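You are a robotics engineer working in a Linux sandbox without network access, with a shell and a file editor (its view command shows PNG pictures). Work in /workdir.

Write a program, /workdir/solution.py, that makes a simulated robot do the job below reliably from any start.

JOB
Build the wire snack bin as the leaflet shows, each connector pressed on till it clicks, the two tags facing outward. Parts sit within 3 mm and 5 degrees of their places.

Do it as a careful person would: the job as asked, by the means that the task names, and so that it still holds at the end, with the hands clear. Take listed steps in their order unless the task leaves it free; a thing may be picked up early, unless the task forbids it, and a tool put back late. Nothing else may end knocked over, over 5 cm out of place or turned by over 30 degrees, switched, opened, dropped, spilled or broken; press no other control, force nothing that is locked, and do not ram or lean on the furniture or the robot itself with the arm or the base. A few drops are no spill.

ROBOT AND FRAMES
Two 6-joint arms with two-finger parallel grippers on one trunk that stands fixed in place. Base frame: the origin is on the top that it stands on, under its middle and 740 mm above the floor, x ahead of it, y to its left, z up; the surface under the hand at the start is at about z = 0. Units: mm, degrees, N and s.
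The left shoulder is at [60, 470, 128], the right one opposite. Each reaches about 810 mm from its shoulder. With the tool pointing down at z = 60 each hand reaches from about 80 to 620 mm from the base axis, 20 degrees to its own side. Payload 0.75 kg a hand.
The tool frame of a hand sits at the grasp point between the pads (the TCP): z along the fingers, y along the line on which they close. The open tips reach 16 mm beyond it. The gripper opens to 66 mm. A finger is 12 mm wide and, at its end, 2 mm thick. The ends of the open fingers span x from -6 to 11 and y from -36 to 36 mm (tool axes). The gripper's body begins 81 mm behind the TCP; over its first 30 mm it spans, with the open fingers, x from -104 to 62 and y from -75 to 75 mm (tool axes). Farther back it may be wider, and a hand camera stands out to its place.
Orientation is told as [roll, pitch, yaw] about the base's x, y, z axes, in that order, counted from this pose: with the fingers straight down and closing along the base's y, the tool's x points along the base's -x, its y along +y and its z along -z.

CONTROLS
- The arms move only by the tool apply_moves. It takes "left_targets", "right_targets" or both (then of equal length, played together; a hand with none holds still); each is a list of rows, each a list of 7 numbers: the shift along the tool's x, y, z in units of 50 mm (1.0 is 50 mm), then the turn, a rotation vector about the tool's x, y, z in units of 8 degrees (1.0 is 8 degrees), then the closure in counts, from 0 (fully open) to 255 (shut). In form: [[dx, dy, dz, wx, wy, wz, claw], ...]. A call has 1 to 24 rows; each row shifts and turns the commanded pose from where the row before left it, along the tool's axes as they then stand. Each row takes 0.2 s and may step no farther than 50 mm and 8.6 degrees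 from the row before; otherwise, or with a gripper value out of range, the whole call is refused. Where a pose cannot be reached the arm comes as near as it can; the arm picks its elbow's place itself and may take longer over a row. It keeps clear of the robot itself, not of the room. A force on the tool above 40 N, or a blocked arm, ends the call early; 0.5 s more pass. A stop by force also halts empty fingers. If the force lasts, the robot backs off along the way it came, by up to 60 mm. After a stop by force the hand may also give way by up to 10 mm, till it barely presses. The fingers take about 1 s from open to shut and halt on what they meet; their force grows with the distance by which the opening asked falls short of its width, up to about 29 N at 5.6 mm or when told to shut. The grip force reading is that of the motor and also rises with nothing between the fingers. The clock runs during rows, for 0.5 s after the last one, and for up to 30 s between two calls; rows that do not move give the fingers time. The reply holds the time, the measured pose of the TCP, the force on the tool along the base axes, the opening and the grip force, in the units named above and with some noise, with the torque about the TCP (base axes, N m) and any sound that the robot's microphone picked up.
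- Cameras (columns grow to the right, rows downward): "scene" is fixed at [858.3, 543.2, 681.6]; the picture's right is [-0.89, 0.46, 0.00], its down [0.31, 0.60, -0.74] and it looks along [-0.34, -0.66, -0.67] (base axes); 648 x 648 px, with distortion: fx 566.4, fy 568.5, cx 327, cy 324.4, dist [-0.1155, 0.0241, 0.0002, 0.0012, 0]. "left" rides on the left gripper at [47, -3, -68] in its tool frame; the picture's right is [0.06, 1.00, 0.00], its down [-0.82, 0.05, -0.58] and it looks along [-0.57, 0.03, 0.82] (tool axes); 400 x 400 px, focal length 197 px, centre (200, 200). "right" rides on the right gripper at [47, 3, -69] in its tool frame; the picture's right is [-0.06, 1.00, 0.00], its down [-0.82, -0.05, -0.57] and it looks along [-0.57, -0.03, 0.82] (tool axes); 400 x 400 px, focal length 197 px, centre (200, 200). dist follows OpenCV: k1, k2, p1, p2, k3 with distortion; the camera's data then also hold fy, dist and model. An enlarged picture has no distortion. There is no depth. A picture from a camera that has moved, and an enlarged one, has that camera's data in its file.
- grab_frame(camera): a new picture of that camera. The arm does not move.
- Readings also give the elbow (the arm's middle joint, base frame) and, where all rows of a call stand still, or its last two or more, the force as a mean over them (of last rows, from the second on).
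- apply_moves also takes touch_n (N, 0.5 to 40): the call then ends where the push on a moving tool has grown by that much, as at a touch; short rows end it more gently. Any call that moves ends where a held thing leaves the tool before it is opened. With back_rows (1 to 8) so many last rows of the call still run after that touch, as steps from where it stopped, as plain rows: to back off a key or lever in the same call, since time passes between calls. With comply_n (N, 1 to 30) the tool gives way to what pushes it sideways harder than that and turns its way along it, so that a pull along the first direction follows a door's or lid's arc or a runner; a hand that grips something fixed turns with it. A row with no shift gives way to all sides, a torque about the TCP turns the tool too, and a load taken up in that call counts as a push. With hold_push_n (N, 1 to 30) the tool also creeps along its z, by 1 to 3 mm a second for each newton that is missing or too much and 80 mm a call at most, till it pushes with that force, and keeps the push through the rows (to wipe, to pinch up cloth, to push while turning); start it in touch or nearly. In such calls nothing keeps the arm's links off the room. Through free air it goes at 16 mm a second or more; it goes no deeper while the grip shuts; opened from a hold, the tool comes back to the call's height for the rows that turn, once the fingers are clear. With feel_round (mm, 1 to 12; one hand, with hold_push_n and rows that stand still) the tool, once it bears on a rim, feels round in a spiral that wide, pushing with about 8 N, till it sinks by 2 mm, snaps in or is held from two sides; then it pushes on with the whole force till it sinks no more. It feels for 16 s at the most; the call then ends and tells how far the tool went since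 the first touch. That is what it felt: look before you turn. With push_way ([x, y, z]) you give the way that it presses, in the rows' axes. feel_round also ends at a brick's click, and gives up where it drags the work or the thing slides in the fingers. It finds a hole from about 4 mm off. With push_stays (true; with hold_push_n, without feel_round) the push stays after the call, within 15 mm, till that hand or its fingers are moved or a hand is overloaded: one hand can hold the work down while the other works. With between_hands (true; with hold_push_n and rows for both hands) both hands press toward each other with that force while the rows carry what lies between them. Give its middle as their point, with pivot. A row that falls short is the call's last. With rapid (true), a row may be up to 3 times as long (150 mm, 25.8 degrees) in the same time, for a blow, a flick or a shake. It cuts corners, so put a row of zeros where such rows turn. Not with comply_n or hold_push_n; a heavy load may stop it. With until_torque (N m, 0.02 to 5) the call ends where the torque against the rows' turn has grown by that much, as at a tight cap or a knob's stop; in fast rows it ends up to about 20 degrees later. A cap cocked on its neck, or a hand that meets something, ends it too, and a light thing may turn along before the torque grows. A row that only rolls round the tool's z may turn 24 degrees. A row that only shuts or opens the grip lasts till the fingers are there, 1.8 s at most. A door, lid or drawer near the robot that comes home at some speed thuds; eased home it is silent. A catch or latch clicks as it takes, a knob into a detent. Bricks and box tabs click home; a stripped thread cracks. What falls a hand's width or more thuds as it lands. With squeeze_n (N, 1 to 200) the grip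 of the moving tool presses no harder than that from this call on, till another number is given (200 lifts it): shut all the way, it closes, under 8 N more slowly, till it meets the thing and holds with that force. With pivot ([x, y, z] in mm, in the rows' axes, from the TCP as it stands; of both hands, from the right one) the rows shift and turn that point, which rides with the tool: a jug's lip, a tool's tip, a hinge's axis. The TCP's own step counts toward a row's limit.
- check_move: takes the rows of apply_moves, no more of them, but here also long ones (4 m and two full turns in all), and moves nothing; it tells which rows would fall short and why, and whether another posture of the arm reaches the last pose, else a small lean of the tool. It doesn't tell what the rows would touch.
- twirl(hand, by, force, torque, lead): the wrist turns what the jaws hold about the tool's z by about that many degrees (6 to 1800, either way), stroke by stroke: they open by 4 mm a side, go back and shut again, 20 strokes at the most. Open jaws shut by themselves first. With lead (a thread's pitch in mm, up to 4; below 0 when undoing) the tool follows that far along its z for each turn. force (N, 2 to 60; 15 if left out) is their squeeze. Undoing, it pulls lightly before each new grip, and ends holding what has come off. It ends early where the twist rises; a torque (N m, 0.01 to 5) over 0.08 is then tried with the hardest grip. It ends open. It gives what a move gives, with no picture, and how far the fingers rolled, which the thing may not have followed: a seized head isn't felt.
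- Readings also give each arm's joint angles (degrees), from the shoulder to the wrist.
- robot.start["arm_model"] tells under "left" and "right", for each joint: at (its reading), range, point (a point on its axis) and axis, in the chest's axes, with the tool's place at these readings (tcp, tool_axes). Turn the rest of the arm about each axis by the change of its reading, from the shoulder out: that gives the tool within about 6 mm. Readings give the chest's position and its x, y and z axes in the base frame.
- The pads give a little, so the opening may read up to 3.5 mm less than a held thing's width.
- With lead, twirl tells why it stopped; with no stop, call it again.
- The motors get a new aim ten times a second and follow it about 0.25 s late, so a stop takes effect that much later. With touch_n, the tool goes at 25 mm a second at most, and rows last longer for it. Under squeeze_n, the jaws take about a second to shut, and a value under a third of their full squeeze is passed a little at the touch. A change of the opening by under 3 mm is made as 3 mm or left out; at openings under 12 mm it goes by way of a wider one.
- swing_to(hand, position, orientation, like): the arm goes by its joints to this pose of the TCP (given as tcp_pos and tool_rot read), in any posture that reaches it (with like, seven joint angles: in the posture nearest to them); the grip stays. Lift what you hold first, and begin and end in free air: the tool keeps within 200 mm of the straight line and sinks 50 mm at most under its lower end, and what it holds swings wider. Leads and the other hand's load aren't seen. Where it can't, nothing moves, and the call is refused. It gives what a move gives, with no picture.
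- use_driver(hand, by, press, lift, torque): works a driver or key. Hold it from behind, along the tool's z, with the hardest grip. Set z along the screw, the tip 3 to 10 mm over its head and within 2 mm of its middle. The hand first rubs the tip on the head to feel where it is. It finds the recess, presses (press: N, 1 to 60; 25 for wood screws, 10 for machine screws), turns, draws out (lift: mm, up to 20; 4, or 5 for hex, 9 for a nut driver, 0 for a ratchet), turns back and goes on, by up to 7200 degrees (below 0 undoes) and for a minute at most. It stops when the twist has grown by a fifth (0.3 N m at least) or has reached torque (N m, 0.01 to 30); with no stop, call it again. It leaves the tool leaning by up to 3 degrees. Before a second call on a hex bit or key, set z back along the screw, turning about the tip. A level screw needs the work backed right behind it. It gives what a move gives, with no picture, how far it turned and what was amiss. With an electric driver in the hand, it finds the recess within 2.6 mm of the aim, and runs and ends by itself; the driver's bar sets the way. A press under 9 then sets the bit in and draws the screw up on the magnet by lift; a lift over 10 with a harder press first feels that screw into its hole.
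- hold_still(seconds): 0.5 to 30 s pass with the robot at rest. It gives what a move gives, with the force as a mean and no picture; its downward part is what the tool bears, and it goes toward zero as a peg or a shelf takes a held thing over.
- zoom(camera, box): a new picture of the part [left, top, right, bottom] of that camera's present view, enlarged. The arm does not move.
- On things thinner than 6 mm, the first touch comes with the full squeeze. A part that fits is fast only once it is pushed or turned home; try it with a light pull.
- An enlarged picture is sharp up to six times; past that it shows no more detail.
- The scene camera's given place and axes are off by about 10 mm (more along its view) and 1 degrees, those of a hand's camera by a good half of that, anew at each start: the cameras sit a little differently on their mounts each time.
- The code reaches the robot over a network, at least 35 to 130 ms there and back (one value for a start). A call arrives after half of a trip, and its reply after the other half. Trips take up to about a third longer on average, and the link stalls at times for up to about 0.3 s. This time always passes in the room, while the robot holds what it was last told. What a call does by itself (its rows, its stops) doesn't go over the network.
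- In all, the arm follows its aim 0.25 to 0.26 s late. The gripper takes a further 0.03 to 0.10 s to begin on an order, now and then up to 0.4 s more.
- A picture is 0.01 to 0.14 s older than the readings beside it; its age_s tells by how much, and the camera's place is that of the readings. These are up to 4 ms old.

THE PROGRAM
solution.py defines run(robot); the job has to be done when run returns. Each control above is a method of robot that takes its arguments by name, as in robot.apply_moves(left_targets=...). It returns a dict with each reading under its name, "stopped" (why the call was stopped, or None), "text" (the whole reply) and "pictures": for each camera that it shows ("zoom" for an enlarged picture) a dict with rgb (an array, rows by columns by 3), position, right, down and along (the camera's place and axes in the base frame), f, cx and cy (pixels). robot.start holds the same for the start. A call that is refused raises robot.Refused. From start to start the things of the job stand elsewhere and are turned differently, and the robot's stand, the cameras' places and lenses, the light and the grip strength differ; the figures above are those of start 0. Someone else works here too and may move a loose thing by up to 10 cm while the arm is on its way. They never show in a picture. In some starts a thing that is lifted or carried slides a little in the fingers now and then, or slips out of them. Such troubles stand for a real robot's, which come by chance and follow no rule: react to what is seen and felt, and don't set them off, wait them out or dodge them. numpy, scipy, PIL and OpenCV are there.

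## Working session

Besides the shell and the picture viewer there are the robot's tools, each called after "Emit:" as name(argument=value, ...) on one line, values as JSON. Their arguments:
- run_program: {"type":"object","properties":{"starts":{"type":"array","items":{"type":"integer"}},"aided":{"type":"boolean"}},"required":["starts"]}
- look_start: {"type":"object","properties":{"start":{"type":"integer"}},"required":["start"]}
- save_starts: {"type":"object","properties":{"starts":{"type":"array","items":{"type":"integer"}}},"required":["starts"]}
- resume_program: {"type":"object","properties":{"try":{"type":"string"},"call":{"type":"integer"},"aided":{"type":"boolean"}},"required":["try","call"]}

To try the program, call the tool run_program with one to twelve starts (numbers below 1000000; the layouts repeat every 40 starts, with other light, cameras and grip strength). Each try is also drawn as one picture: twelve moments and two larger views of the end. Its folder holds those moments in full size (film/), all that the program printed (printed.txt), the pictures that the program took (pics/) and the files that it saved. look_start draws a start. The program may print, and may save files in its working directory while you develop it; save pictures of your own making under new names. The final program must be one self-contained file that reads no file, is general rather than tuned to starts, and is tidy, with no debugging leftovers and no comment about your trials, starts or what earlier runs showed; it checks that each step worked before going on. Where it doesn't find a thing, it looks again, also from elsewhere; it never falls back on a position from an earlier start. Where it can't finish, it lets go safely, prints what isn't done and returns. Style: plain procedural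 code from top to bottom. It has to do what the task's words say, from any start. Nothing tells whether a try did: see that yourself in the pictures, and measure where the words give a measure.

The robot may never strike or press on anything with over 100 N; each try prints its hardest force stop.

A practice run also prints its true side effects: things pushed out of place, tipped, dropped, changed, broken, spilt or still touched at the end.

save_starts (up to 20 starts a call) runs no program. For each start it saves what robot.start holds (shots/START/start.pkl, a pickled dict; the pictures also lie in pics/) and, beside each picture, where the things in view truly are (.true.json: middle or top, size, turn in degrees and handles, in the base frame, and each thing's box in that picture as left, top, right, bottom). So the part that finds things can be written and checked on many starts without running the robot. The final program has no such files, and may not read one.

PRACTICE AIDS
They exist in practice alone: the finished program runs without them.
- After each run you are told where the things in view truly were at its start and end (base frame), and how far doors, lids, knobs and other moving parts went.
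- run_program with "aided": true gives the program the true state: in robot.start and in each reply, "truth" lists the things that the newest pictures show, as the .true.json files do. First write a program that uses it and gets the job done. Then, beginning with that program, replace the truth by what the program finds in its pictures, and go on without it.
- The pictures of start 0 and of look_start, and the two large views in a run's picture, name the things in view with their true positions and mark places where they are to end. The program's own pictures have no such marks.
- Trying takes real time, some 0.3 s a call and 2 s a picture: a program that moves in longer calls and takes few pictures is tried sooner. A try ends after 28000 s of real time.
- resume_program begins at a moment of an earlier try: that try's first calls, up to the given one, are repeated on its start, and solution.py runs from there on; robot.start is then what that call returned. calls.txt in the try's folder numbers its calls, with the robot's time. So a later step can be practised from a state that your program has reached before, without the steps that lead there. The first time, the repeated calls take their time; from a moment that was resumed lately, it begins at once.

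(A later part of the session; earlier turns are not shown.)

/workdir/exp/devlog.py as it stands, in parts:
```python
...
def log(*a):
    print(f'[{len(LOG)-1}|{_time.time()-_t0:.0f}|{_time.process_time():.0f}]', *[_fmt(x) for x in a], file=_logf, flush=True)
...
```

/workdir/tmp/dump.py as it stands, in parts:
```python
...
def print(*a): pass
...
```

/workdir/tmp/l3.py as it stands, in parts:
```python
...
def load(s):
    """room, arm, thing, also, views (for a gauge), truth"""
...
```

Emit:
run_program(starts=[40,45,48,50,46,56,57,59,47,54,55,58], aided=true)

```text
start 40: the program ran to its end; ended at 1731 s after 1307 calls; force stops 0; side effects: none; picture: runs/029_start40/film.png
truly, at the start (base frame, mm): wire bin floor middle [519.0, -90.0, 10.0], turned -112.0 degrees; wire grid middle [632.0, -361.0, 67.0], turned 88.0 degrees; wire grid middle [595.0, -360.0, 67.0], turned 88.0 degrees; wire grid middle [558.0, -358.0, 67.0], turned 88.0 degrees; wire grid middle [521.0, -357.0, 67.0], turned 88.0 degrees; wire grid middle [484.0, -355.0, 67.0], turned 88.0 degrees; wire grid middle [447.0, -354.0, 67.0], turned 88.0 degrees; wire grid middle [410.0, -352.0, 67.0], turned 88.0 degrees; sweet tag middle [425.0, 255.0, 36.0], turned 90.0 degrees; salty tag middle [444.0, 123.0, 14.0], turned 73.0 degrees; slotted connector middle [678.0, 118.0, 10.0], turned 148.0 degrees; slotted connector middle [666.0, 268.0, 16.0], turned -68.0 degrees; slotted connector middle [594.0, 137.0, 19.0], turned 58.0 degrees; slotted connector middle [563.0, 269.0, 19.0], turned -129.0 degrees; slotted connector middle [537.0, 150.0, 19.0], turned -177.0 degrees; slotted connector middle [469.0, 224.0, 19.0], turned -132.0 degrees
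truly, at the end (base frame, mm): wire bin floor middle [508.0, -95.0, 10.0], turned -101.0 degrees; wire grid middle [459.0, -21.0, 63.0], turned -101.0 degrees; wire grid middle [435.0, -144.0, 63.0], turned -11.0 degrees; wire grid middle [532.0, 28.0, 63.0], turned 169.0 degrees; wire grid middle [508.0, -95.0, 63.0], turned 79.0 degrees; wire grid middle [484.0, -217.0, 63.0], turned -11.0 degrees; wire grid middle [582.0, -45.0, 63.0], turned -11.0 degrees; wire grid middle [557.0, -168.0, 63.0], turned -11.0 degrees; sweet tag middle [459.0, -21.0, 112.0], turned -100.0 degrees; salty tag middle [435.0, -144.0, 112.0], turned -101.0 degrees; slotted connector middle [471.0, 40.0, 116.0], turned -102.0 degrees; slotted connector middle [594.0, 16.0, 116.0], turned -101.0 degrees; slotted connector middle [447.0, -83.0, 116.0], turned 79.0 degrees; slotted connector middle [570.0, -107.0, 116.0], turned 169.0 degrees; slotted connector middle [545.0, -229.0, 116.0], turned 169.0 degrees; slotted connector middle [423.0, -205.0, 116.0], turned -101.0 degrees
Setback: the connector does not click.

start 45: the program ran to its end; ended at 1698 s after 1313 calls; force stops 0; side effects: none; picture: runs/029_start45/film.png
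truly, at the start (base frame, mm): wire bin floor middle [518.0, 65.0, 10.0], turned -93.0 degrees; wire grid middle [624.0, -240.0, 67.0], turned 100.0 degrees; wire grid middle [587.0, -247.0, 67.0], turned 100.0 degrees; wire grid middle [551.0, -253.0, 67.0], turned 100.0 degrees; wire grid middle [514.0, -259.0, 67.0], turned 100.0 degrees; wire grid middle [478.0, -266.0, 67.0], turned 100.0 degrees; wire grid middle [441.0, -272.0, 67.0], turned 100.0 degrees; wire grid middle [405.0, -278.0, 67.0], turned 100.0 degrees; sweet tag middle [421.0, 400.0, 36.0], turned 94.0 degrees; salty tag middle [449.0, 351.0, 14.0], turned -83.0 degrees; slotted connector middle [645.0, 348.0, 19.0], turned 57.0 degrees; slotted connector middle [621.0, 408.0, 19.0], turned 119.0 degrees; slotted connector middle [556.0, 324.0, 19.0], turned 144.0 degrees; slotted connector middle [539.0, 445.0, 19.0], turned -105.0 degrees; slotted connector middle [487.0, 319.0, 19.0], turned -167.0 degrees; slotted connector middle [481.0, 399.0, 19.0], turned -141.0 degrees
truly, at the end (base frame, mm): wire bin floor middle [519.0, 65.0, 10.0], turned -92.0 degrees; wire grid middle [459.0, 130.0, 63.0], turned 178.0 degrees; wire grid middle [455.0, 5.0, 63.0], turned -2.0 degrees; wire grid middle [523.0, 190.0, 63.0], turned -2.0 degrees; wire grid middle [519.0, 65.0, 63.0], turned -2.0 degrees; wire grid middle [515.0, -60.0, 63.0], turned 88.0 degrees; wire grid middle [583.0, 126.0, 63.0], turned 88.0 degrees; wire grid middle [580.0, 1.0, 63.0], turned -173.0 degrees; sweet tag middle [459.0, 130.0, 112.0], turned -91.0 degrees; salty tag middle [455.0, 7.0, 112.0], turned -92.0 degrees; slotted connector middle [460.0, 192.0, 116.0], turned -1.0 degrees; slotted connector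 middle [585.0, 188.0, 116.0], turned 88.0 degrees; slotted connector middle [578.0, -62.0, 116.0], turned 88.0 degrees; slotted connector middle [457.0, 67.0, 116.0], turned 178.0 degrees; slotted connector middle [453.0, -58.0, 116.0], turned -2.0 degrees; slotted connector middle [582.0, 63.0, 116.0], turned -92.0 degrees
solution.py:2069: UserWarning: Gimbal lock detected. Setting third angle to zero since it is not possible to uniquely determine all angles.
  step = plan(room, thing, seat)

start 48: the program ran to its end; ended at 1672 s after 1299 calls; force stops 0; side effects: none; picture: runs/029_start48/film.png
truly, at the start (base frame, mm): wire bin floor middle [572.0, 91.0, 10.0], turned 90.0 degrees; wire grid middle [639.0, -191.0, 67.0], turned 106.0 degrees; wire grid middle [604.0, -202.0, 67.0], turned 106.0 degrees; wire grid middle [568.0, -212.0, 67.0], turned 106.0 degrees; wire grid middle [533.0, -223.0, 67.0], turned 106.0 degrees; wire grid middle [497.0, -233.0, 67.0], turned 106.0 degrees; wire grid middle [462.0, -244.0, 67.0], turned 106.0 degrees; wire grid middle [426.0, -254.0, 67.0], turned 106.0 degrees; sweet tag middle [518.0, 464.0, 12.0], turned -27.0 degrees; salty tag middle [446.0, 475.0, 6.0], turned -55.0 degrees; slotted connector middle [642.0, 339.0, 19.0], turned 176.0 degrees; slotted connector middle [621.0, 395.0, 19.0], turned 112.0 degrees; slotted connector middle [556.0, 287.0, 19.0], turned 111.0 degrees; slotted connector middle [548.0, 376.0, 19.0], turned -158.0 degrees; slotted connector middle [493.0, 291.0, 19.0], turned -6.0 degrees; slotted connector middle [482.0, 401.0, 19.0], turned -148.0 degrees
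truly, at the end (base frame, mm): wire bin floor middle [547.0, 70.0, 10.0], turned 88.0 degrees; wire grid middle [487.0, 135.0, 63.0], turned -92.0 degrees; wire grid middle [483.0, 10.0, 63.0], turned -92.0 degrees; wire grid middle [552.0, 195.0, 63.0], turned -2.0 degrees; wire grid middle [547.0, 70.0, 63.0], turned 178.0 degrees; wire grid middle [543.0, -55.0, 63.0], turned 8.0 degrees; wire grid middle [612.0, 131.0, 63.0], turned 88.0 degrees; wire grid middle [608.0, 5.0, 63.0], turned 178.0 degrees; sweet tag middle [487.0, 135.0, 112.0], turned -92.0 degrees; salty tag middle [483.0, 10.0, 112.0], turned -92.0 degrees; slotted connector middle [489.0, 197.0, 116.0], turned 178.0 degrees; slotted connector middle [610.0, 68.0, 116.0], turned -2.0 degrees; slotted connector middle [485.0, 73.0, 116.0], turned 88.0 degrees; slotted connector middle [480.0, -52.0, 116.0], turned 88.0 degrees; slotted connector middle [614.0, 193.0, 116.0], turned 88.0 degrees; slotted connector middle [605.0, -57.0, 116.0], turned 88.0 degrees

start 50: the program ran to its end; ended at 1624 s after 1232 calls; force stops 0; side effects: none; picture: runs/029_start50/film.png
truly, at the start (base frame, mm): wire bin floor middle [537.0, 94.0, 10.0], turned 22.0 degrees; wire grid middle [633.0, -175.0, 67.0], turned 87.0 degrees; wire grid middle [597.0, -173.0, 67.0], turned 87.0 degrees; wire grid middle [560.0, -171.0, 67.0], turned 87.0 degrees; wire grid middle [523.0, -169.0, 67.0], turned 87.0 degrees; wire grid middle [486.0, -167.0, 67.0], turned 87.0 degrees; wire grid middle [449.0, -165.0, 67.0], turned 87.0 degrees; wire grid middle [412.0, -163.0, 67.0], turned 87.0 degrees; sweet tag middle [432.0, 369.0, 30.0], turned 21.0 degrees; salty tag middle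 [437.0, 314.0, 36.0], turned 91.0 degrees; slotted connector middle [662.0, 286.0, 19.0], turned -34.0 degrees; slotted connector middle [653.0, 430.0, 19.0], turned 102.0 degrees; slotted connector middle [567.0, 321.0, 19.0], turned 141.0 degrees; slotted connector middle [565.0, 401.0, 19.0], turned 166.0 degrees; slotted connector middle [494.0, 285.0, 19.0], turned 151.0 degrees; slotted connector middle [484.0, 458.0, 16.0], turned -27.0 degrees
truly, at the end (base frame, mm): wire bin floor middle [508.0, 113.0, 10.0], turned 11.0 degrees; wire grid middle [558.0, 186.0, 63.0], turned -170.0 degrees; wire grid middle [435.0, 163.0, 63.0], turned 101.0 degrees; wire grid middle [631.0, 136.0, 63.0], turned 101.0 degrees; wire grid middle [508.0, 113.0, 63.0], turned -79.0 degrees; wire grid middle [385.0, 90.0, 63.0], turned 110.0 degrees; wire grid middle [581.0, 63.0, 63.0], turned 100.0 degrees; wire grid middle [458.0, 40.0, 63.0], turned -80.0 degrees; sweet tag middle [558.0, 186.0, 112.0], turned -170.0 degrees; salty tag middle [435.0, 164.0, 112.0], turned -169.0 degrees; slotted connector middle [619.0, 198.0, 116.0], turned 11.0 degrees; slotted connector middle [497.0, 175.0, 116.0], turned 101.0 degrees; slotted connector middle [397.0, 29.0, 116.0], turned 101.0 degrees; slotted connector middle [642.0, 75.0, 116.0], turned -169.0 degrees; slotted connector middle [519.0, 52.0, 116.0], turned -169.0 degrees; slotted connector middle [374.0, 152.0, 116.0], turned -169.0 degrees
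solution.py:2069: UserWarning: Gimbal lock detected. Setting third angle to zero since it is not possible to uniquely determine all angles.
  step = plan(room, thing, seat)
solution.py:1901: UserWarning: Gimbal lock detected. Setting third angle to zero since it is not possible to uniquely determine all angles.
  travel(room, giver, joints_for(giver.side, step.place @ inverse(giver.grip)))

start 46: the program ran to its end; ended at 1563 s after 1232 calls; force stops 0; side effects: none; picture: runs/029_start46/film.png
truly, at the start (base frame, mm): wire bin floor middle [415.0, -16.0, 10.0], turned 100.0 degrees; wire grid middle [579.0, -301.0, 67.0], turned 82.0 degrees; wire grid middle [542.0, -296.0, 67.0], turned 82.0 degrees; wire grid middle [505.0, -291.0, 67.0], turned 82.0 degrees; wire grid middle [469.0, -286.0, 67.0], turned 82.0 degrees; wire grid middle [432.0, -281.0, 67.0], turned 82.0 degrees; wire grid middle [396.0, -276.0, 67.0], turned 82.0 degrees; wire grid middle [359.0, -271.0, 67.0], turned 82.0 degrees; sweet tag middle [371.0, 344.0, 36.0], turned 94.0 degrees; salty tag middle [377.0, 254.0, 36.0], turned 94.0 degrees; slotted connector middle [615.0, 230.0, 16.0], turned -1.0 degrees; slotted connector middle [590.0, 358.0, 19.0], turned -28.0 degrees; slotted connector middle [502.0, 222.0, 19.0], turned -44.0 degrees; slotted connector middle [501.0, 347.0, 19.0], turned 169.0 degrees; slotted connector middle [424.0, 232.0, 19.0], turned 16.0 degrees; slotted connector middle [431.0, 343.0, 19.0], turned -141.0 degrees
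truly, at the end (base frame, mm): wire bin floor middle [417.0, -16.0, 10.0], turned 100.0 degrees; wire grid middle [345.0, 34.0, 63.0], turned 101.0 degrees; wire grid middle [367.0, -88.0, 63.0], turned 100.0 degrees; wire grid middle [395.0, 107.0, 63.0], turned 100.0 degrees; wire grid middle [417.0, -16.0, 63.0], turned 10.0 degrees; wire grid middle [440.0, -139.0, 63.0], turned 10.0 degrees; wire grid middle [468.0, 57.0, 63.0], turned 101.0 degrees; wire grid middle [490.0, -66.0, 63.0], turned 101.0 degrees; sweet tag middle [345.0, 34.0, 112.0], turned -80.0 degrees; salty tag middle [367.0, -88.0, 112.0], turned -80.0 degrees; slotted connector middle [333.0, 96.0, 116.0], turned -80.0 degrees; slotted connector middle [456.0, 119.0, 116.0], turned -79.0 degrees; slotted connector middle [379.0, -150.0, 116.0], turned -79.0 degrees; slotted connector middle [479.0, -4.0, 116.0], turned 101.0 degrees; slotted connector middle [502.0, -127.0, 116.0], turned -80.0 degrees; slotted connector middle [356.0, -27.0, 116.0], turned -80.0 degrees
Setback: the grid has turned in the fingers.

start 56: the program ran to its end; ended at 1573 s after 1194 calls; force stops 0; side effects: none; picture: runs/029_start56/film.png
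truly, at the start (base frame, mm): wire bin floor middle [507.0, 86.0, 10.0], turned 171.0 degrees; wire grid middle [641.0, -168.0, 67.0], turned 99.0 degrees; wire grid middle [605.0, -174.0, 67.0], turned 99.0 degrees; wire grid middle [568.0, -180.0, 67.0], turned 99.0 degrees; wire grid middle [532.0, -185.0, 67.0], turned 99.0 degrees; wire grid middle [495.0, -191.0, 67.0], turned 99.0 degrees; wire grid middle [459.0, -197.0, 67.0], turned 99.0 degrees; wire grid middle [422.0, -203.0, 67.0], turned 99.0 degrees; sweet tag middle [425.0, 405.0, 36.0], turned 90.0 degrees; salty tag middle [425.0, 315.0, 36.0], turned 90.0 degrees; slotted connector middle [559.0, 460.0, 16.0], turned 179.0 degrees; slotted connector middle [627.0, 435.0, 19.0], turned 19.0 degrees; slotted connector middle [563.0, 299.0, 19.0], turned -102.0 degrees; slotted connector middle [555.0, 400.0, 19.0], turned 165.0 degrees; slotted connector middle [483.0, 297.0, 19.0], turned -71.0 degrees; slotted connector middle [475.0, 393.0, 19.0], turned -151.0 degrees
truly, at the end (base frame, mm): wire bin floor middle [492.0, 103.0, 10.0], turned -180.0 degrees; wire grid middle [554.0, 166.0, 63.0], turned 91.0 degrees; wire grid middle [428.0, 165.0, 63.0], turned 1.0 degrees; wire grid middle [492.0, 103.0, 63.0], turned -89.0 degrees; wire grid middle [617.0, 104.0, 63.0], turned 91.0 degrees; wire grid middle [367.0, 102.0, 63.0], turned -179.0 degrees; wire grid middle [555.0, 41.0, 63.0], turned -89.0 degrees; wire grid middle [430.0, 40.0, 63.0], turned -89.0 degrees; sweet tag middle [554.0, 166.0, 112.0], turned 180.0 degrees; salty tag middle [429.0, 165.0, 112.0], turned -179.0 degrees; slotted connector middle [366.0, 164.0, 116.0], turned 91.0 degrees; slotted connector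 middle [492.0, 40.0, 116.0], turned 1.0 degrees; slotted connector middle [491.0, 165.0, 116.0], turned -179.0 degrees; slotted connector middle [616.0, 166.0, 116.0], turned 91.0 degrees; slotted connector middle [617.0, 41.0, 116.0], turned 1.0 degrees; slotted connector middle [367.0, 39.0, 116.0], turned 179.0 degrees
solution.py:2069: UserWarning: Gimbal lock detected. Setting third angle to zero since it is not possible to uniquely determine all angles.
  step = plan(room, thing, seat)

start 57: the program ran to its end; ended at 1751 s after 1313 calls; force stops 0; side effects: none; picture: runs/029_start57/film.png
truly, at the start (base frame, mm): wire bin floor middle [499.0, 43.0, 10.0], turned -122.0 degrees; wire grid middle [652.0, -249.0, 67.0], turned 90.0 degrees; wire grid middle [615.0, -250.0, 67.0], turned 90.0 degrees; wire grid middle [578.0, -250.0, 67.0], turned 90.0 degrees; wire grid middle [541.0, -250.0, 67.0], turned 90.0 degrees; wire grid middle [504.0, -250.0, 67.0], turned 90.0 degrees; wire grid middle [467.0, -250.0, 67.0], turned 90.0 degrees; wire grid middle [430.0, -250.0, 67.0], turned 90.0 degrees; sweet tag middle [458.0, 411.0, 14.0], turned 95.0 degrees; salty tag middle [425.0, 315.0, 36.0], turned 90.0 degrees; slotted connector middle [649.0, 281.0, 19.0], turned -21.0 degrees; slotted connector middle [654.0, 365.0, 19.0], turned 98.0 degrees; slotted connector middle [555.0, 320.0, 19.0], turned 140.0 degrees; slotted connector middle [564.0, 422.0, 19.0], turned -153.0 degrees; slotted connector middle [487.0, 340.0, 19.0], turned -81.0 degrees; slotted connector middle [503.0, 400.0, 19.0], turned -69.0 degrees
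truly, at the end (base frame, mm): wire bin floor middle [472.0, 36.0, 10.0], turned -124.0 degrees; wire grid middle [456.0, 122.0, 63.0], turned 56.0 degrees; wire grid middle [385.0, 19.0, 63.0], turned -34.0 degrees; wire grid middle [542.0, 139.0, 63.0], turned 146.0 degrees; wire grid middle [472.0, 36.0, 63.0], turned -34.0 degrees; wire grid middle [402.0, -68.0, 63.0], turned -34.0 degrees; wire grid middle [559.0, 52.0, 63.0], turned 146.0 degrees; wire grid middle [489.0, -51.0, 63.0], turned -22.0 degrees; sweet tag middle [455.0, 121.0, 112.0], turned -124.0 degrees; salty tag middle [385.0, 19.0, 112.0], turned -124.0 degrees; slotted connector middle [490.0, 174.0, 116.0], turned -124.0 degrees; slotted connector middle [594.0, 104.0, 116.0], turned 56.0 degrees; slotted connector middle [420.0, 71.0, 116.0], turned 56.0 degrees; slotted connector middle [524.0, 1.0, 116.0], turned 56.0 degrees; slotted connector middle [454.0, -103.0, 116.0], turned -124.0 degrees; slotted connector middle [350.0, -33.0, 116.0], turned -34.0 degrees
solution.py:2069: UserWarning: Gimbal lock detected. Setting third angle to zero since it is not possible to uniquely determine all angles.
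  step = plan(room, thing, seat)
Setback: the connector is not where it should be.

start 59: the program ran to its end; ended at 1721 s after 1329 calls; force stops 0; side effects: none; picture: runs/029_start59/film.png
truly, at the start (base frame, mm): wire bin floor middle [500.0, -51.0, 10.0], turned -178.0 degrees; wire grid middle [594.0, -290.0, 67.0], turned 98.0 degrees; wire grid middle [557.0, -295.0, 67.0], turned 98.0 degrees; wire grid middle [520.0, -300.0, 67.0], turned 98.0 degrees; wire grid middle [484.0, -305.0, 67.0], turned 98.0 degrees; wire grid middle [447.0, -310.0, 67.0], turned 98.0 degrees; wire grid middle [410.0, -316.0, 67.0], turned 98.0 degrees; wire grid middle [374.0, -321.0, 67.0], turned 98.0 degrees; sweet tag middle [368.0, 367.0, 36.0], turned 89.0 degrees; salty tag middle [366.0, 277.0, 36.0], turned 89.0 degrees; slotted connector middle [595.0, 269.0, 19.0], turned 37.0 degrees; slotted connector middle [606.0, 345.0, 16.0], turned 25.0 degrees; slotted connector middle [480.0, 246.0, 19.0], turned 180.0 degrees; slotted connector middle [486.0, 332.0, 19.0], turned 22.0 degrees; slotted connector middle [426.0, 280.0, 19.0], turned -171.0 degrees; slotted connector middle [428.0, 334.0, 19.0], turned -83.0 degrees
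truly, at the end (base frame, mm): wire bin floor middle [471.0, -70.0, 10.0], turned -167.0 degrees; wire grid middle [517.0, 5.0, 63.0], turned -77.0 degrees; wire grid middle [396.0, -23.0, 63.0], turned 13.0 degrees; wire grid middle [593.0, -42.0, 63.0], turned -167.0 degrees; wire grid middle [471.0, -70.0, 63.0], turned -65.0 degrees; wire grid middle [349.0, -97.0, 63.0], turned 103.0 degrees; wire grid middle [545.0, -117.0, 63.0], turned -65.0 degrees; wire grid middle [423.0, -144.0, 63.0], turned 13.0 degrees; sweet tag middle [518.0, 6.0, 112.0], turned -167.0 degrees; salty tag middle [395.0, -23.0, 112.0], turned -167.0 degrees; slotted connector middle [363.0, -158.0, 116.0], turned 12.0 degrees; slotted connector middle [579.0, 19.0, 116.0], turned 13.0 degrees; slotted connector middle [335.0, -36.0, 116.0], turned -167.0 degrees; slotted connector middle [606.0, -103.0, 116.0], turned 13.0 degrees; slotted connector middle [457.0, -9.0, 116.0], turned -77.0 degrees; slotted connector middle [484.0, -131.0, 116.0], turned -167.0 degrees
Setback: the connector is not where it should be.
Setback: the connector is not where it should be.

start 47: the program ran to its end; ended at 1587 s after 1165 calls; force stops 0; side effects: none; picture: runs/029_start47/film.png
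truly, at the start (base frame, mm): wire bin floor middle [478.0, 51.0, 10.0], turned -162.0 degrees; wire grid middle [589.0, -199.0, 67.0], turned 89.0 degrees; wire grid middle [552.0, -198.0, 67.0], turned 89.0 degrees; wire grid middle [515.0, -197.0, 67.0], turned 89.0 degrees; wire grid middle [478.0, -197.0, 67.0], turned 89.0 degrees; wire grid middle [441.0, -196.0, 67.0], turned 89.0 degrees; wire grid middle [404.0, -196.0, 67.0], turned 89.0 degrees; wire grid middle [367.0, -195.0, 67.0], turned 89.0 degrees; sweet tag middle [375.0, 355.0, 36.0], turned 90.0 degrees; salty tag middle [420.0, 418.0, 6.0], turned 6.0 degrees; slotted connector middle [585.0, 231.0, 19.0], turned -86.0 degrees; slotted connector middle [352.0, 237.0, 19.0], turned 134.0 degrees; slotted connector middle [504.0, 232.0, 19.0], turned 107.0 degrees; slotted connector middle [502.0, 329.0, 19.0], turned 79.0 degrees; slotted connector middle [424.0, 274.0, 19.0], turned 20.0 degrees; slotted connector middle [435.0, 350.0, 19.0], turned -145.0 degrees
truly, at the end (base frame, mm): wire bin floor middle [478.0, 49.0, 10.0], turned -162.0 degrees; wire grid middle [518.0, 128.0, 63.0], turned -162.0 degrees; wire grid middle [399.0, 90.0, 63.0], turned 108.0 degrees; wire grid middle [597.0, 87.0, 63.0], turned 108.0 degrees; wire grid middle [478.0, 49.0, 63.0], turned 108.0 degrees; wire grid middle [359.0, 11.0, 63.0], turned -162.0 degrees; wire grid middle [556.0, 9.0, 63.0], turned -162.0 degrees; wire grid middle [438.0, -29.0, 63.0], turned 18.0 degrees; sweet tag middle [518.0, 128.0, 112.0], turned -162.0 degrees; salty tag middle [400.0, 90.0, 112.0], turned -162.0 degrees; slotted connector middle [340.0, 71.0, 116.0], turned -73.0 degrees; slotted connector middle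 [578.0, 147.0, 116.0], turned 18.0 degrees; slotted connector middle [378.0, -48.0, 116.0], turned -164.0 degrees; slotted connector middle [459.0, 109.0, 116.0], turned 107.0 degrees; slotted connector middle [497.0, -10.0, 116.0], turned 108.0 degrees; slotted connector middle [616.0, 28.0, 116.0], turned -72.0 degrees
solution.py:2069: UserWarning: Gimbal lock detected. Setting third angle to zero since it is not possible to uniquely determine all angles.
  step = plan(room, thing, seat)
solution.py:1901: UserWarning: Gimbal lock detected. Setting third angle to zero since it is not possible to uniquely determine all angles.
  travel(room, giver, joints_for(giver.side, step.place @ inverse(giver.grip)))
Setback: the fingers do not have the connector as they should.
Setback: the fingers do not have the connector as they should.

start 54: the program ran to its end; ended at 1989 s after 1542 calls; force stops 0; side effects: none; picture: runs/029_start54/film.png
truly, at the start (base frame, mm): wire bin floor middle [531.0, -108.0, 10.0], turned -46.0 degrees; wire grid middle [661.0, -386.0, 67.0], turned 85.0 degrees; wire grid middle [624.0, -383.0, 67.0], turned 85.0 degrees; wire grid middle [587.0, -379.0, 67.0], turned 85.0 degrees; wire grid middle [550.0, -376.0, 67.0], turned 85.0 degrees; wire grid middle [513.0, -372.0, 67.0], turned 85.0 degrees; wire grid middle [476.0, -368.0, 67.0], turned 85.0 degrees; wire grid middle [440.0, -365.0, 67.0], turned 85.0 degrees; sweet tag middle [425.0, 255.0, 36.0], turned 90.0 degrees; salty tag middle [507.0, 105.0, 6.0], turned 151.0 degrees; slotted connector middle [650.0, 170.0, 19.0], turned -69.0 degrees; slotted connector middle [398.0, 110.0, 16.0], turned 113.0 degrees; slotted connector middle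 [544.0, 194.0, 19.0], turned -3.0 degrees; slotted connector middle [572.0, 292.0, 19.0], turned 111.0 degrees; slotted connector middle [485.0, 170.0, 19.0], turned -170.0 degrees; slotted connector middle [473.0, 258.0, 19.0], turned 132.0 degrees
truly, at the end (base frame, mm): wire bin floor middle [531.0, -134.0, 10.0], turned -37.0 degrees; wire grid middle [444.0, -146.0, 63.0], turned -127.0 degrees; wire grid middle [544.0, -222.0, 63.0], turned 53.0 degrees; wire grid middle [432.0, -59.0, 63.0], turned 64.0 degrees; wire grid middle [531.0, -134.0, 63.0], turned 53.0 degrees; wire grid middle [631.0, -210.0, 63.0], turned 64.0 degrees; wire grid middle [520.0, -46.0, 63.0], turned 65.0 degrees; wire grid middle [619.0, -122.0, 63.0], turned 64.0 degrees; sweet tag middle [444.0, -147.0, 112.0], turned -37.0 degrees; salty tag middle [544.0, -222.0, 112.0], turned -37.0 degrees; slotted connector middle [470.0, -9.0, 116.0], turned -127.0 degrees; slotted connector middle [569.0, -84.0, 116.0], turned 53.0 degrees; slotted connector middle [394.0, -108.0, 116.0], turned -127.0 degrees; slotted connector middle [494.0, -184.0, 116.0], turned 53.0 degrees; slotted connector middle [593.0, -259.0, 116.0], turned 142.0 degrees; slotted connector middle [669.0, -160.0, 116.0], turned 53.0 degrees
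Setback: the floor is not where it should be.
Setback: the connector is not where it should be.
Setback: the left arm was stopped: stopped in row 8 (left hand): the held thing left the tool; the commanded pose is now the measured one.

start 55: the program ran to its end; ended at 1572 s after 1208 calls; force stops 0; side effects: none; picture: runs/029_start55/film.png
truly, at the start (base frame, mm): wire bin floor middle [448.0, 116.0, 10.0], turned -167.0 degrees; wire grid middle [606.0, -196.0, 67.0], turned 97.0 degrees; wire grid middle [569.0, -200.0, 67.0], turned 97.0 degrees; wire grid middle [533.0, -205.0, 67.0], turned 97.0 degrees; wire grid middle [496.0, -209.0, 67.0], turned 97.0 degrees; wire grid middle [459.0, -213.0, 67.0], turned 97.0 degrees; wire grid middle [422.0, -218.0, 67.0], turned 97.0 degrees; wire grid middle [386.0, -222.0, 67.0], turned 97.0 degrees; sweet tag middle [375.0, 405.0, 36.0], turned 90.0 degrees; salty tag middle [375.0, 315.0, 36.0], turned 90.0 degrees; slotted connector middle [512.0, 461.0, 16.0], turned -65.0 degrees; slotted connector middle [602.0, 348.0, 19.0], turned 161.0 degrees; slotted connector middle [517.0, 335.0, 19.0], turned -12.0 degrees; slotted connector middle [505.0, 400.0, 19.0], turned 165.0 degrees; slotted connector middle [456.0, 342.0, 19.0], turned -18.0 degrees; slotted connector middle [437.0, 425.0, 19.0], turned -171.0 degrees
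truly, at the end (base frame, mm): wire bin floor middle [447.0, 112.0, 10.0], turned -167.0 degrees; wire grid middle [494.0, 187.0, 63.0], turned 13.0 degrees; wire grid middle [372.0, 158.0, 63.0], turned 103.0 degrees; wire grid middle [569.0, 141.0, 63.0], turned 103.0 degrees; wire grid middle [447.0, 112.0, 63.0], turned -65.0 degrees; wire grid middle [325.0, 83.0, 63.0], turned -167.0 degrees; wire grid middle [522.0, 65.0, 63.0], turned -167.0 degrees; wire grid middle [400.0, 37.0, 63.0], turned 103.0 degrees; sweet tag middle [494.0, 187.0, 112.0], turned -167.0 degrees; salty tag middle [374.0, 159.0, 112.0], turned -167.0 degrees; slotted connector middle [311.0, 144.0, 116.0], turned -167.0 degrees; slotted connector middle [340.0, 23.0, 116.0], turned -168.0 degrees; slotted connector middle [554.0, 202.0, 116.0], turned -77.0 degrees; slotted connector middle [433.0, 173.0, 116.0], turned 103.0 degrees; slotted connector middle [583.0, 80.0, 116.0], turned 13.0 degrees; slotted connector middle [461.0, 51.0, 116.0], turned -77.0 degrees
Setback: the left arm was stopped: stopped in row 2 (left hand): the held thing left the tool; the commanded pose is now the measured one.

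start 58: the program ran to its end; ended at 1637 s after 1265 calls; force stops 0; side effects: none; picture: runs/029_start58/film.png
truly, at the start (base frame, mm): wire bin floor middle [515.0, -6.0, 10.0], turned -113.0 degrees; wire grid middle [598.0, -281.0, 67.0], turned 87.0 degrees; wire grid middle [561.0, -279.0, 67.0], turned 87.0 degrees; wire grid middle [524.0, -277.0, 67.0], turned 87.0 degrees; wire grid middle [487.0, -274.0, 67.0], turned 87.0 degrees; wire grid middle [450.0, -272.0, 67.0], turned 87.0 degrees; wire grid middle [413.0, -270.0, 67.0], turned 87.0 degrees; wire grid middle [376.0, -268.0, 67.0], turned 87.0 degrees; sweet tag middle [375.0, 355.0, 36.0], turned 90.0 degrees; salty tag middle [375.0, 265.0, 36.0], turned 90.0 degrees; slotted connector middle [581.0, 234.0, 19.0], turned -106.0 degrees; slotted connector middle [575.0, 350.0, 19.0], turned 115.0 degrees; slotted connector middle [505.0, 270.0, 19.0], turned 140.0 degrees; slotted connector middle [505.0, 350.0, 19.0], turned 165.0 degrees; slotted connector middle [435.0, 270.0, 19.0], turned -170.0 degrees; slotted connector middle [435.0, 350.0, 19.0], turned -145.0 degrees
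truly, at the end (base frame, mm): wire bin floor middle [518.0, -11.0, 10.0], turned -114.0 degrees; wire grid middle [486.0, 72.0, 63.0], turned 156.0 degrees; wire grid middle [436.0, -43.0, 63.0], turned 66.0 degrees; wire grid middle [569.0, 104.0, 63.0], turned 156.0 degrees; wire grid middle [519.0, -11.0, 63.0], turned -12.0 degrees; wire grid middle [468.0, -125.0, 63.0], turned -24.0 degrees; wire grid middle [600.0, 22.0, 63.0], turned 66.0 degrees; wire grid middle [550.0, -93.0, 63.0], turned 66.0 degrees; sweet tag middle [486.0, 71.0, 112.0], turned -114.0 degrees; salty tag middle [436.0, -43.0, 112.0], turned -114.0 degrees; slotted connector middle [461.0, 15.0, 116.0], turned -113.0 degrees; slotted connector middle [525.0, -150.0, 116.0], turned 67.0 degrees; slotted connector middle [576.0, -36.0, 116.0], turned 67.0 degrees; slotted connector middle [411.0, -100.0, 116.0], turned 66.0 degrees; slotted connector middle [511.0, 129.0, 116.0], turned 157.0 degrees; slotted connector middle [626.0, 79.0, 116.0], turned 66.0 degrees
```

```bash
cd /workdir; grep SETBACK runs/029*/log.txt | cut -c1-170; cat tmp/tr.py; cat tmp/ctx.sh; ls runs/029_start40 | grep -v room_ ; grep -h "seated tag" runs/029*/log.txt | cut -c1-150 | awk 'NR%2==0' | head -30
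```

```text
runs/029_start40/log.txt:[1029|1732|112] SETBACK the connector does not click
runs/029_start46/log.txt:[466|968|99] SETBACK the grid has turned in the fingers
runs/029_start47/log.txt:[943|1691|108] SETBACK the fingers do not have the connector as they should
runs/029_start47/log.txt:[969|1725|110] SETBACK the fingers do not have the connector as they should
runs/029_start54/log.txt:[878|1530|103] SETBACK the floor is not where it should be
runs/029_start54/log.txt:[1006|1728|113] SETBACK the connector is not where it should be
runs/029_start54/log.txt:[1281|2070|140] SETBACK the left arm was stopped: stopped in row 8 (left hand): the held thing left the tool; the commanded pose is now the measu
runs/029_start55/log.txt:[1132|1913|142] SETBACK the left arm was stopped: stopped in row 2 (left hand): the held thing left the tool; the commanded pose is now the measu
runs/029_start57/log.txt:[929|1671|108] SETBACK the connector is not where it should be
runs/029_start59/log.txt:[713|1331|125] SETBACK the connector is not where it should be
runs/029_start59/log.txt:[1115|1872|157] SETBACK the connector is not where it should be
import pickle,sys,numpy as np
np.set_printoptions(precision=1,suppress=True,linewidth=200)
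L=pickle.load(open('runs/'+sys.argv[1]+'/log.pkl','rb'))
for n in map(int,sys.argv[2:]):
    l=[l for l in L[:n+1] if l[2].get('truth') and 'scene' in l[2]['pictures'] or (l[2].get('truth') and l[1].get('camera')=='scene')][-1]
    ts=l[2]['truth']; fl=[t for t in ts if 'floor' in t['name']][0]
    a=np.radians(fl['yaw']); R=np.array([[np.cos(a),-np.sin(a),0],[np.sin(a),np.cos(a),0],[0,0,1]])
    print(n, fl['centre'], fl['yaw'])
    for t in ts:
        p=(np.array(t['centre'])-fl['centre']*np.array([1,1,0]))@R
        if np.abs(p[:2]).max()<150: print('  ',t['name'],p,t['yaw'],t['tilt'])
#!/bin/bash
# usage: ctx.sh RUNDIR FROM TO [width]: log lines between those call numbers
awk -F'[][|]' -v a=$2 -v b=$3 '/^\[/{n=$2} n>=a && n<=b' runs/$1/log.txt | grep -v -e 'connector?' -e 'hardest press of base' | sed -E 's/^\[([0-9]+)\|[0-9]+\|[0-9]+\]/\1/; s/, /,/g; s/travel (left|right) ([0-9]+) spare ([-0-9.]+) goal \[[^]]*\]/travel \1 \2 \3/' | cut -c1-${4:-200}
calls.txt
film
film.png
log.pkl
log.txt
pics
printed.txt
solution.py
[1299|2167|149]   seated tag 111 0.7 [0.1, -1.2, 1.3] 0.51 ['off', [6.6, 5.8, -1.0], 'yaw', -100.38, -100.0, 'tilt', 0.34, 0]
[1307|2179|150]   seated tag 93 0.65 [0.5, -0.6, 0.2] 1.29 ['off', [8.8, 5.1, 2.9], 'yaw', -101.1, -101.0, 'tilt', 1.04, 0]
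[1299|2262|165]   seated tag 110 0.61 [-0.5, -0.3, 1.0] 0.53 ['off', [-1.8, 0.8, 0.1], 'yaw', -91.33, -91.0, 'tilt', 0.06, 0]
[1307|2273|166]   seated tag 103 0.6 [0.2, -0.5, 0.1] 4.51 ['off', [1.2, -1.6, -0.2], 'yaw', -92.24, -92.0, 'tilt', 4.26, 0]
[1157|1930|151]   seated tag 153 0.58 [0.3, -0.9, -0.2] 3.85 ['off', [-0.1, -4.2, -1.1], 'yaw', -78.58, -79.0, 'tilt', 3.55, 0]
[1232|2063|162]   seated tag 72 0.62 [0.1, 1.2, 0.8] 2.57 ['off', [2.5, -3.2, -2.6], 'yaw', -78.69, -80.0, 'tilt', 2.5, 0]
[1096|1909|127]   seated tag 154 0.67 [-0.3, -0.4, -0.7] 0.43 ['off', [2.7, 1.4, -0.9], 'yaw', -161.1, -161.0, 'tilt', 0.41, 0]
[1165|2045|143]   seated tag 134 0.66 [0.0, -0.1, 0.2] 2.75 ['off', [3.1, 0.3, -2.8], 'yaw', -161.56, -162.0, 'tilt', 2.82, 0]
[1232|1978|125]   seated tag 145 0.83 [0.5, 0.1, -0.1] 0.48 ['off', [-2.6, 4.5, -1.0], 'yaw', -91.25, -92.0, 'tilt', 0.44, 0]
[1299|2105|141]   seated tag 98 0.53 [-0.5, -1.1, -0.0] 3.48 ['off', [-4.6, 4.8, -1.9], 'yaw', -91.33, -92.0, 'tilt', 3.53, 0]
[1158|1946|112]   seated tag 121 0.71 [-0.3, -0.3, 0.0] 0.89 ['off', [0.3, -1.2, -1.0], 'yaw', -168.85, -169.0, 'tilt', 0.93, 0]
[1232|2080|127]   seated tag 116 0.67 [-0.5, 0.1, 1.0] 0.85 ['off', [1.2, -0.6, -1.3], 'yaw', -169.6, -170.0, 'tilt', 0.93, 0]
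[1449|2346|169]   seated tag 134 0.75 [1.1, -0.1, 0.3] 2.49 ['off', [5.9, 2.0, -2.0], 'yaw', -37.46, -37.0, 'tilt', 2.07, 0]
[1542|2494|180]   seated tag 117 0.52 [-0.2, -0.6, 0.1] 2.41 ['off', [5.9, 1.3, -0.6], 'yaw', -35.95, -37.0, 'tilt', 2.29, 0]
[1112|1894|141]   seated tag 140 0.66 [-2.1, 0.5, 0.3] 2.64 ['off', [0.7, -4.7, -0.4], 'yaw', -165.87, -166.0, 'tilt', 2.61, 0]
[1200|2038|158]   seated tag 127 0.68 [0.4, -0.1, -0.7] 0.28 ['off', [0.0, -4.2, -1.2], 'yaw', -166.71, -167.0, 'tilt', 0.16, 0]
[1208|2050|159]   seated tag 133 0.49 [0.3, 0.2, 0.0] 1.57 ['off', [-0.2, -5.1, -2.2], 'yaw', -166.81, -167.0, 'tilt', 1.25, 0]
[1185|2043|153]   seated tag 122 0.75 [-0.2, 0.2, -0.0] 1.18 ['off', [0.7, -1.0, -1.2], 'yaw', 179.7, 180.0, 'tilt', 0.9, 0]
[1194|2058|155]   seated tag 123 0.54 [-1.2, 0.3, 1.0] 2.12 ['off', [1.7, -0.9, 1.6], 'yaw', -178.31, -179.0, 'tilt', 1.6, 0]
[1304|2243|159]   seated tag 140 0.71 [0.9, -0.0, -0.1] 1.93 ['off', [-0.9, 1.3, -1.3], 'yaw', -124.19, -124.0, 'tilt', 2.09, 0]
[1313|2256|161]   seated tag 92 0.51 [-0.2, 0.1, 0.3] 1.92 ['off', [0.8, 2.1, -1.9], 'yaw', -123.46, -124.0, 'tilt', 1.93, 0]
[1256|2068|134]   seated tag 120 0.72 [0.9, 0.1, 0.0] 0.43 ['off', [2.9, -2.6, -0.1], 'yaw', -114.15, -114.0, 'tilt', 0.48, 0]
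[1265|2081|135]   seated tag 78 0.73 [2.2, -0.3, -0.3] 1.43 ['off', [1.3, -5.2, -2.3], 'yaw', -114.14, -114.0, 'tilt', 1.48, 0]
[1258|2085|179]   seated tag 89 0.62 [0.2, -0.4, -1.0] 3.37 ['off', [-4.9, 2.5, -1.4], 'yaw', -167.72, -166.0, 'tilt', 2.81, 0]
[1329|2209|197]   seated tag 103 0.71 [-0.6, -0.4, 0.1] 1.33 ['off', [-4.6, 4.0, 0.8], 'yaw', -165.34, -167.0, 'tilt', 0.57, 0]
```

```bash
cd /workdir && cat > tmp/judge.py <<'EOF'
"""Offsets of the parts from their seats, by the newest truth that lists each (aided runs)."""
import pickle,sys,glob,numpy as np
np.set_printoptions(precision=1,suppress=True,linewidth=200)
for d in sorted(glob.glob(f'runs/{sys.argv[1]}_start*')):
    L=pickle.load(open(d+'/log.pkl','rb'))
    l=[l for l in L if l[2].get('truth') and l[1].get('camera')=='scene' and any('floor' in t['name'] for t in l[2]['truth'])][-1]
    ts=l[2]['truth']; fl=[t for t in ts if 'floor' in t['name']][0]
    cs=np.array([t['centre'] for t in ts if 'connector' in t['name']],float)
    a=np.radians(fl['yaw']); R=np.array([[np.cos(a),-np.sin(a),0],[np.sin(a),np.cos(a),0],[0,0,1]])
    out=[]
    for t in ts:
        p=(np.array(t['centre'])-fl['centre']*np.array([1,1,0]))@R
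        if 'tag' in t['name']: out.append((t['name'][:5],(np.abs(p)-[62.5,62.5,111]).round(1).tolist(),t['tilt']))
    print(d[5:],len(ts),out)
EOF
python3 tmp/judge.py 029; python3 - <<'EOF'
import pickle
L=pickle.load(open('/workdir/runs/029_start55/log.pkl','rb'))
print([t for t in L[-1][2]['truth'] if 'tag' in t['name']])
EOF
tmp/ctx.sh 029_start55 1095 1135 170
```

```text
029_start40 16 [('sweet', [0.8, -0.3, 1.0], 0), ('salty', [-0.5, -0.2, 1.0], 0)]
029_start45 16 [('sweet', [0.4, -0.3, 1.0], 0), ('salty', [-2.3, -0.6, 1.0], 0)]
029_start46 16 [('sweet', [-0.8, -0.3, 1.0], 0), ('salty', [-0.3, -0.8, 1.0], 0)]
029_start47 16 [('sweet', [-0.0, 0.3, 1.0], 0), ('salty', [-1.0, 0.6, 1.0], 0)]
029_start48 16 [('sweet', [0.4, -0.3, 1.0], 0), ('salty', [-0.3, -0.6, 1.0], 0)]
029_start50 16 [('sweet', [0.5, -0.4, 1.0], 0), ('salty', [-0.6, 1.5, 1.0], 0)]
029_start54 16 [('sweet', [-0.8, 0.2, 1.0], 0), ('salty', [0.8, -0.0, 1.0], 0)]
029_start55 16 [('sweet', [0.2, 0.0, 1.0], 0), ('salty', [-1.9, -0.3, 1.0], 0)]
029_start56 16 [('sweet', [-0.5, 0.5, 1.0], 0), ('salty', [0.5, -0.5, 1.0], 0)]
029_start57 16 [('sweet', [-1.5, -0.9, 1.0], 0), ('salty', [0.2, 0.1, 1.0], 0)]
029_start58 16 [('sweet', [-0.6, 0.1, 1.0], 0), ('salty', [0.1, -0.6, 1.0], 0)]
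029_start59 16 [('sweet', [0.4, 1.0, 1.0], 0), ('salty', [1.0, 0.4, 1.0], 0)]
[{'name': 'sweet tag', 'centre': [494.0, 187.0, 112.0], 'size': [44.0, 11.0, 42.0], 'yaw': -167.0, 'tilt': 0, 'foot_top_z': [91.0, 133.0]}, {'name': 'salty tag', 'centre': [374.0, 159.0, 112.0], 'size': [44.0, 11.0, 42.0], 'yaw': -167.0, 'tilt': 0, 'foot_top_z': [91.0, 133.0]}]
1096   twist 0 -0.83
1099   seen floor 640 0.96 [448.0,111.1,0.4,-0.1,-0.0,-167.2] ['off',[0.0,-4.9,-9.6],'yaw',-167.25,-167.0,'tilt',0.07,0]
1099   trials 9 [[149.05,65,0.6],[135.34,79,0.51],[118.76,75,0.49]] grip change [-0.9,-1.8,-0.9,-4.3,-0.1,-0.7] [[0.0,0.0,0.1],[-2.4,-0.7,-1.4],[-0.0,1.2,-0.5]]
1099   seen tag 65 0.6 [374.2,160.8,111.8,-4.4,-0.2,-168.0] ['off',[0.2,-2.2,-0.2],'yaw',-168.04,-167.0,'tilt',4.38,2]
1105   seen floor 670 0.95 [447.2,110.2,0.4,0.1,0.0,-166.4] ['off',[0.2,-4.8,-9.6],'yaw',-166.35,-166.0,'tilt',0.12,0]
1105   trials 9 [[131.5,75,0.55],[125.5,75,0.55],[109.84,77,0.49]] grip change [0.4,0.4,0.2,0.6,0.5,-0.3] [[0.0,0.0,0.0],[-0.7,-1.5,-1.7],[0.4,1.2,-0.0]]
1105   seen tag 75 0.55 [372.8,157.9,112.9,0.5,0.5,-167.1] ['off',[0.8,-3.1,-1.1],'yaw',-167.14,-166.0,'tilt',0.7,5]
1105   lowered [-1.6,-1.2,1.8] 0.98
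1112   seen floor 724 0.97 [446.2,109.7,0.2,-0.0,-0.0,-166.1] ['off',[0.2,-4.3,-9.8],'yaw',-166.05,-166.0,'tilt',0.03,0]
1112   seated tag 140 0.66 [-2.1,0.5,0.3] 2.64 ['off',[0.7,-4.7,-0.4],'yaw',-165.87,-166.0,'tilt',2.61,0]
1112 travel right 1 38.0 [350.0,-500.0,290.0,-180.0,40.0,-112.0]
1114 CHECKPOINT tag
1114   vantage 210 3.86 3.75
1114 travel left 1 1.53 [308.0,310.0,140.6,137.1,2.7,169.1]
1118   match board 107 0.65 [-0.3,0.4,-4.3]
1118 tag? sweet [[1.06,[377.9,405.0,31.7,-0.4,-0.6,90.4]],[0.89,[380.1,404.7,29.2,0.2,4.3,86.0]],[0.85,[383.4,410.6,27.1,4.4,5.0,-85.4]]]
1118   inspected tag True [377.9,405.0,31.7,-0.4,-0.6,90.4] ['off',[3.9,-0.0,-4.3],'yaw',90.42,90.0,'tilt',0.74,0]
1118 plan tag cost 2.07 of 2 [[377.9,405.0,31.7,-0.4,-0.6,90.4],['left',35,[2.6,0.0,25.2,180.0,15.0,0.0]],[491.9,185.4,114.2,-0.0,-0.0,-166.1]]
1118 STEP pick tag left
1118 travel left 1 0.4 [377.3,418.4,100.4,179.6,14.4,90.3]
1122   seen tag 122 0.83 [374.4,401.6,36.2,0.1,0.2,89.7] ['off',[0.4,-3.4,0.2],'yaw',89.69,90.0,'tilt',0.26,0]
1129   shut 9.9 for 10 [0.1,-0.0,0.6]
1131   TEXT apply_moves ['stopped in row 2 (left hand): the held thing left the tool; the commanded pose is now the measured one']
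1132 SETBACK the left arm was stopped: stopped in row 2 (left hand): the held thing left the tool; the commanded pose is now the measured one
1132 CHECKPOINT setback
1132 FORGET tag [375.0,402.1,62.8,-0.1,-0.0,89.2]
1132 travel left 1 5.5 [350.0,500.0,290.0,180.0,40.0,112.0]
```

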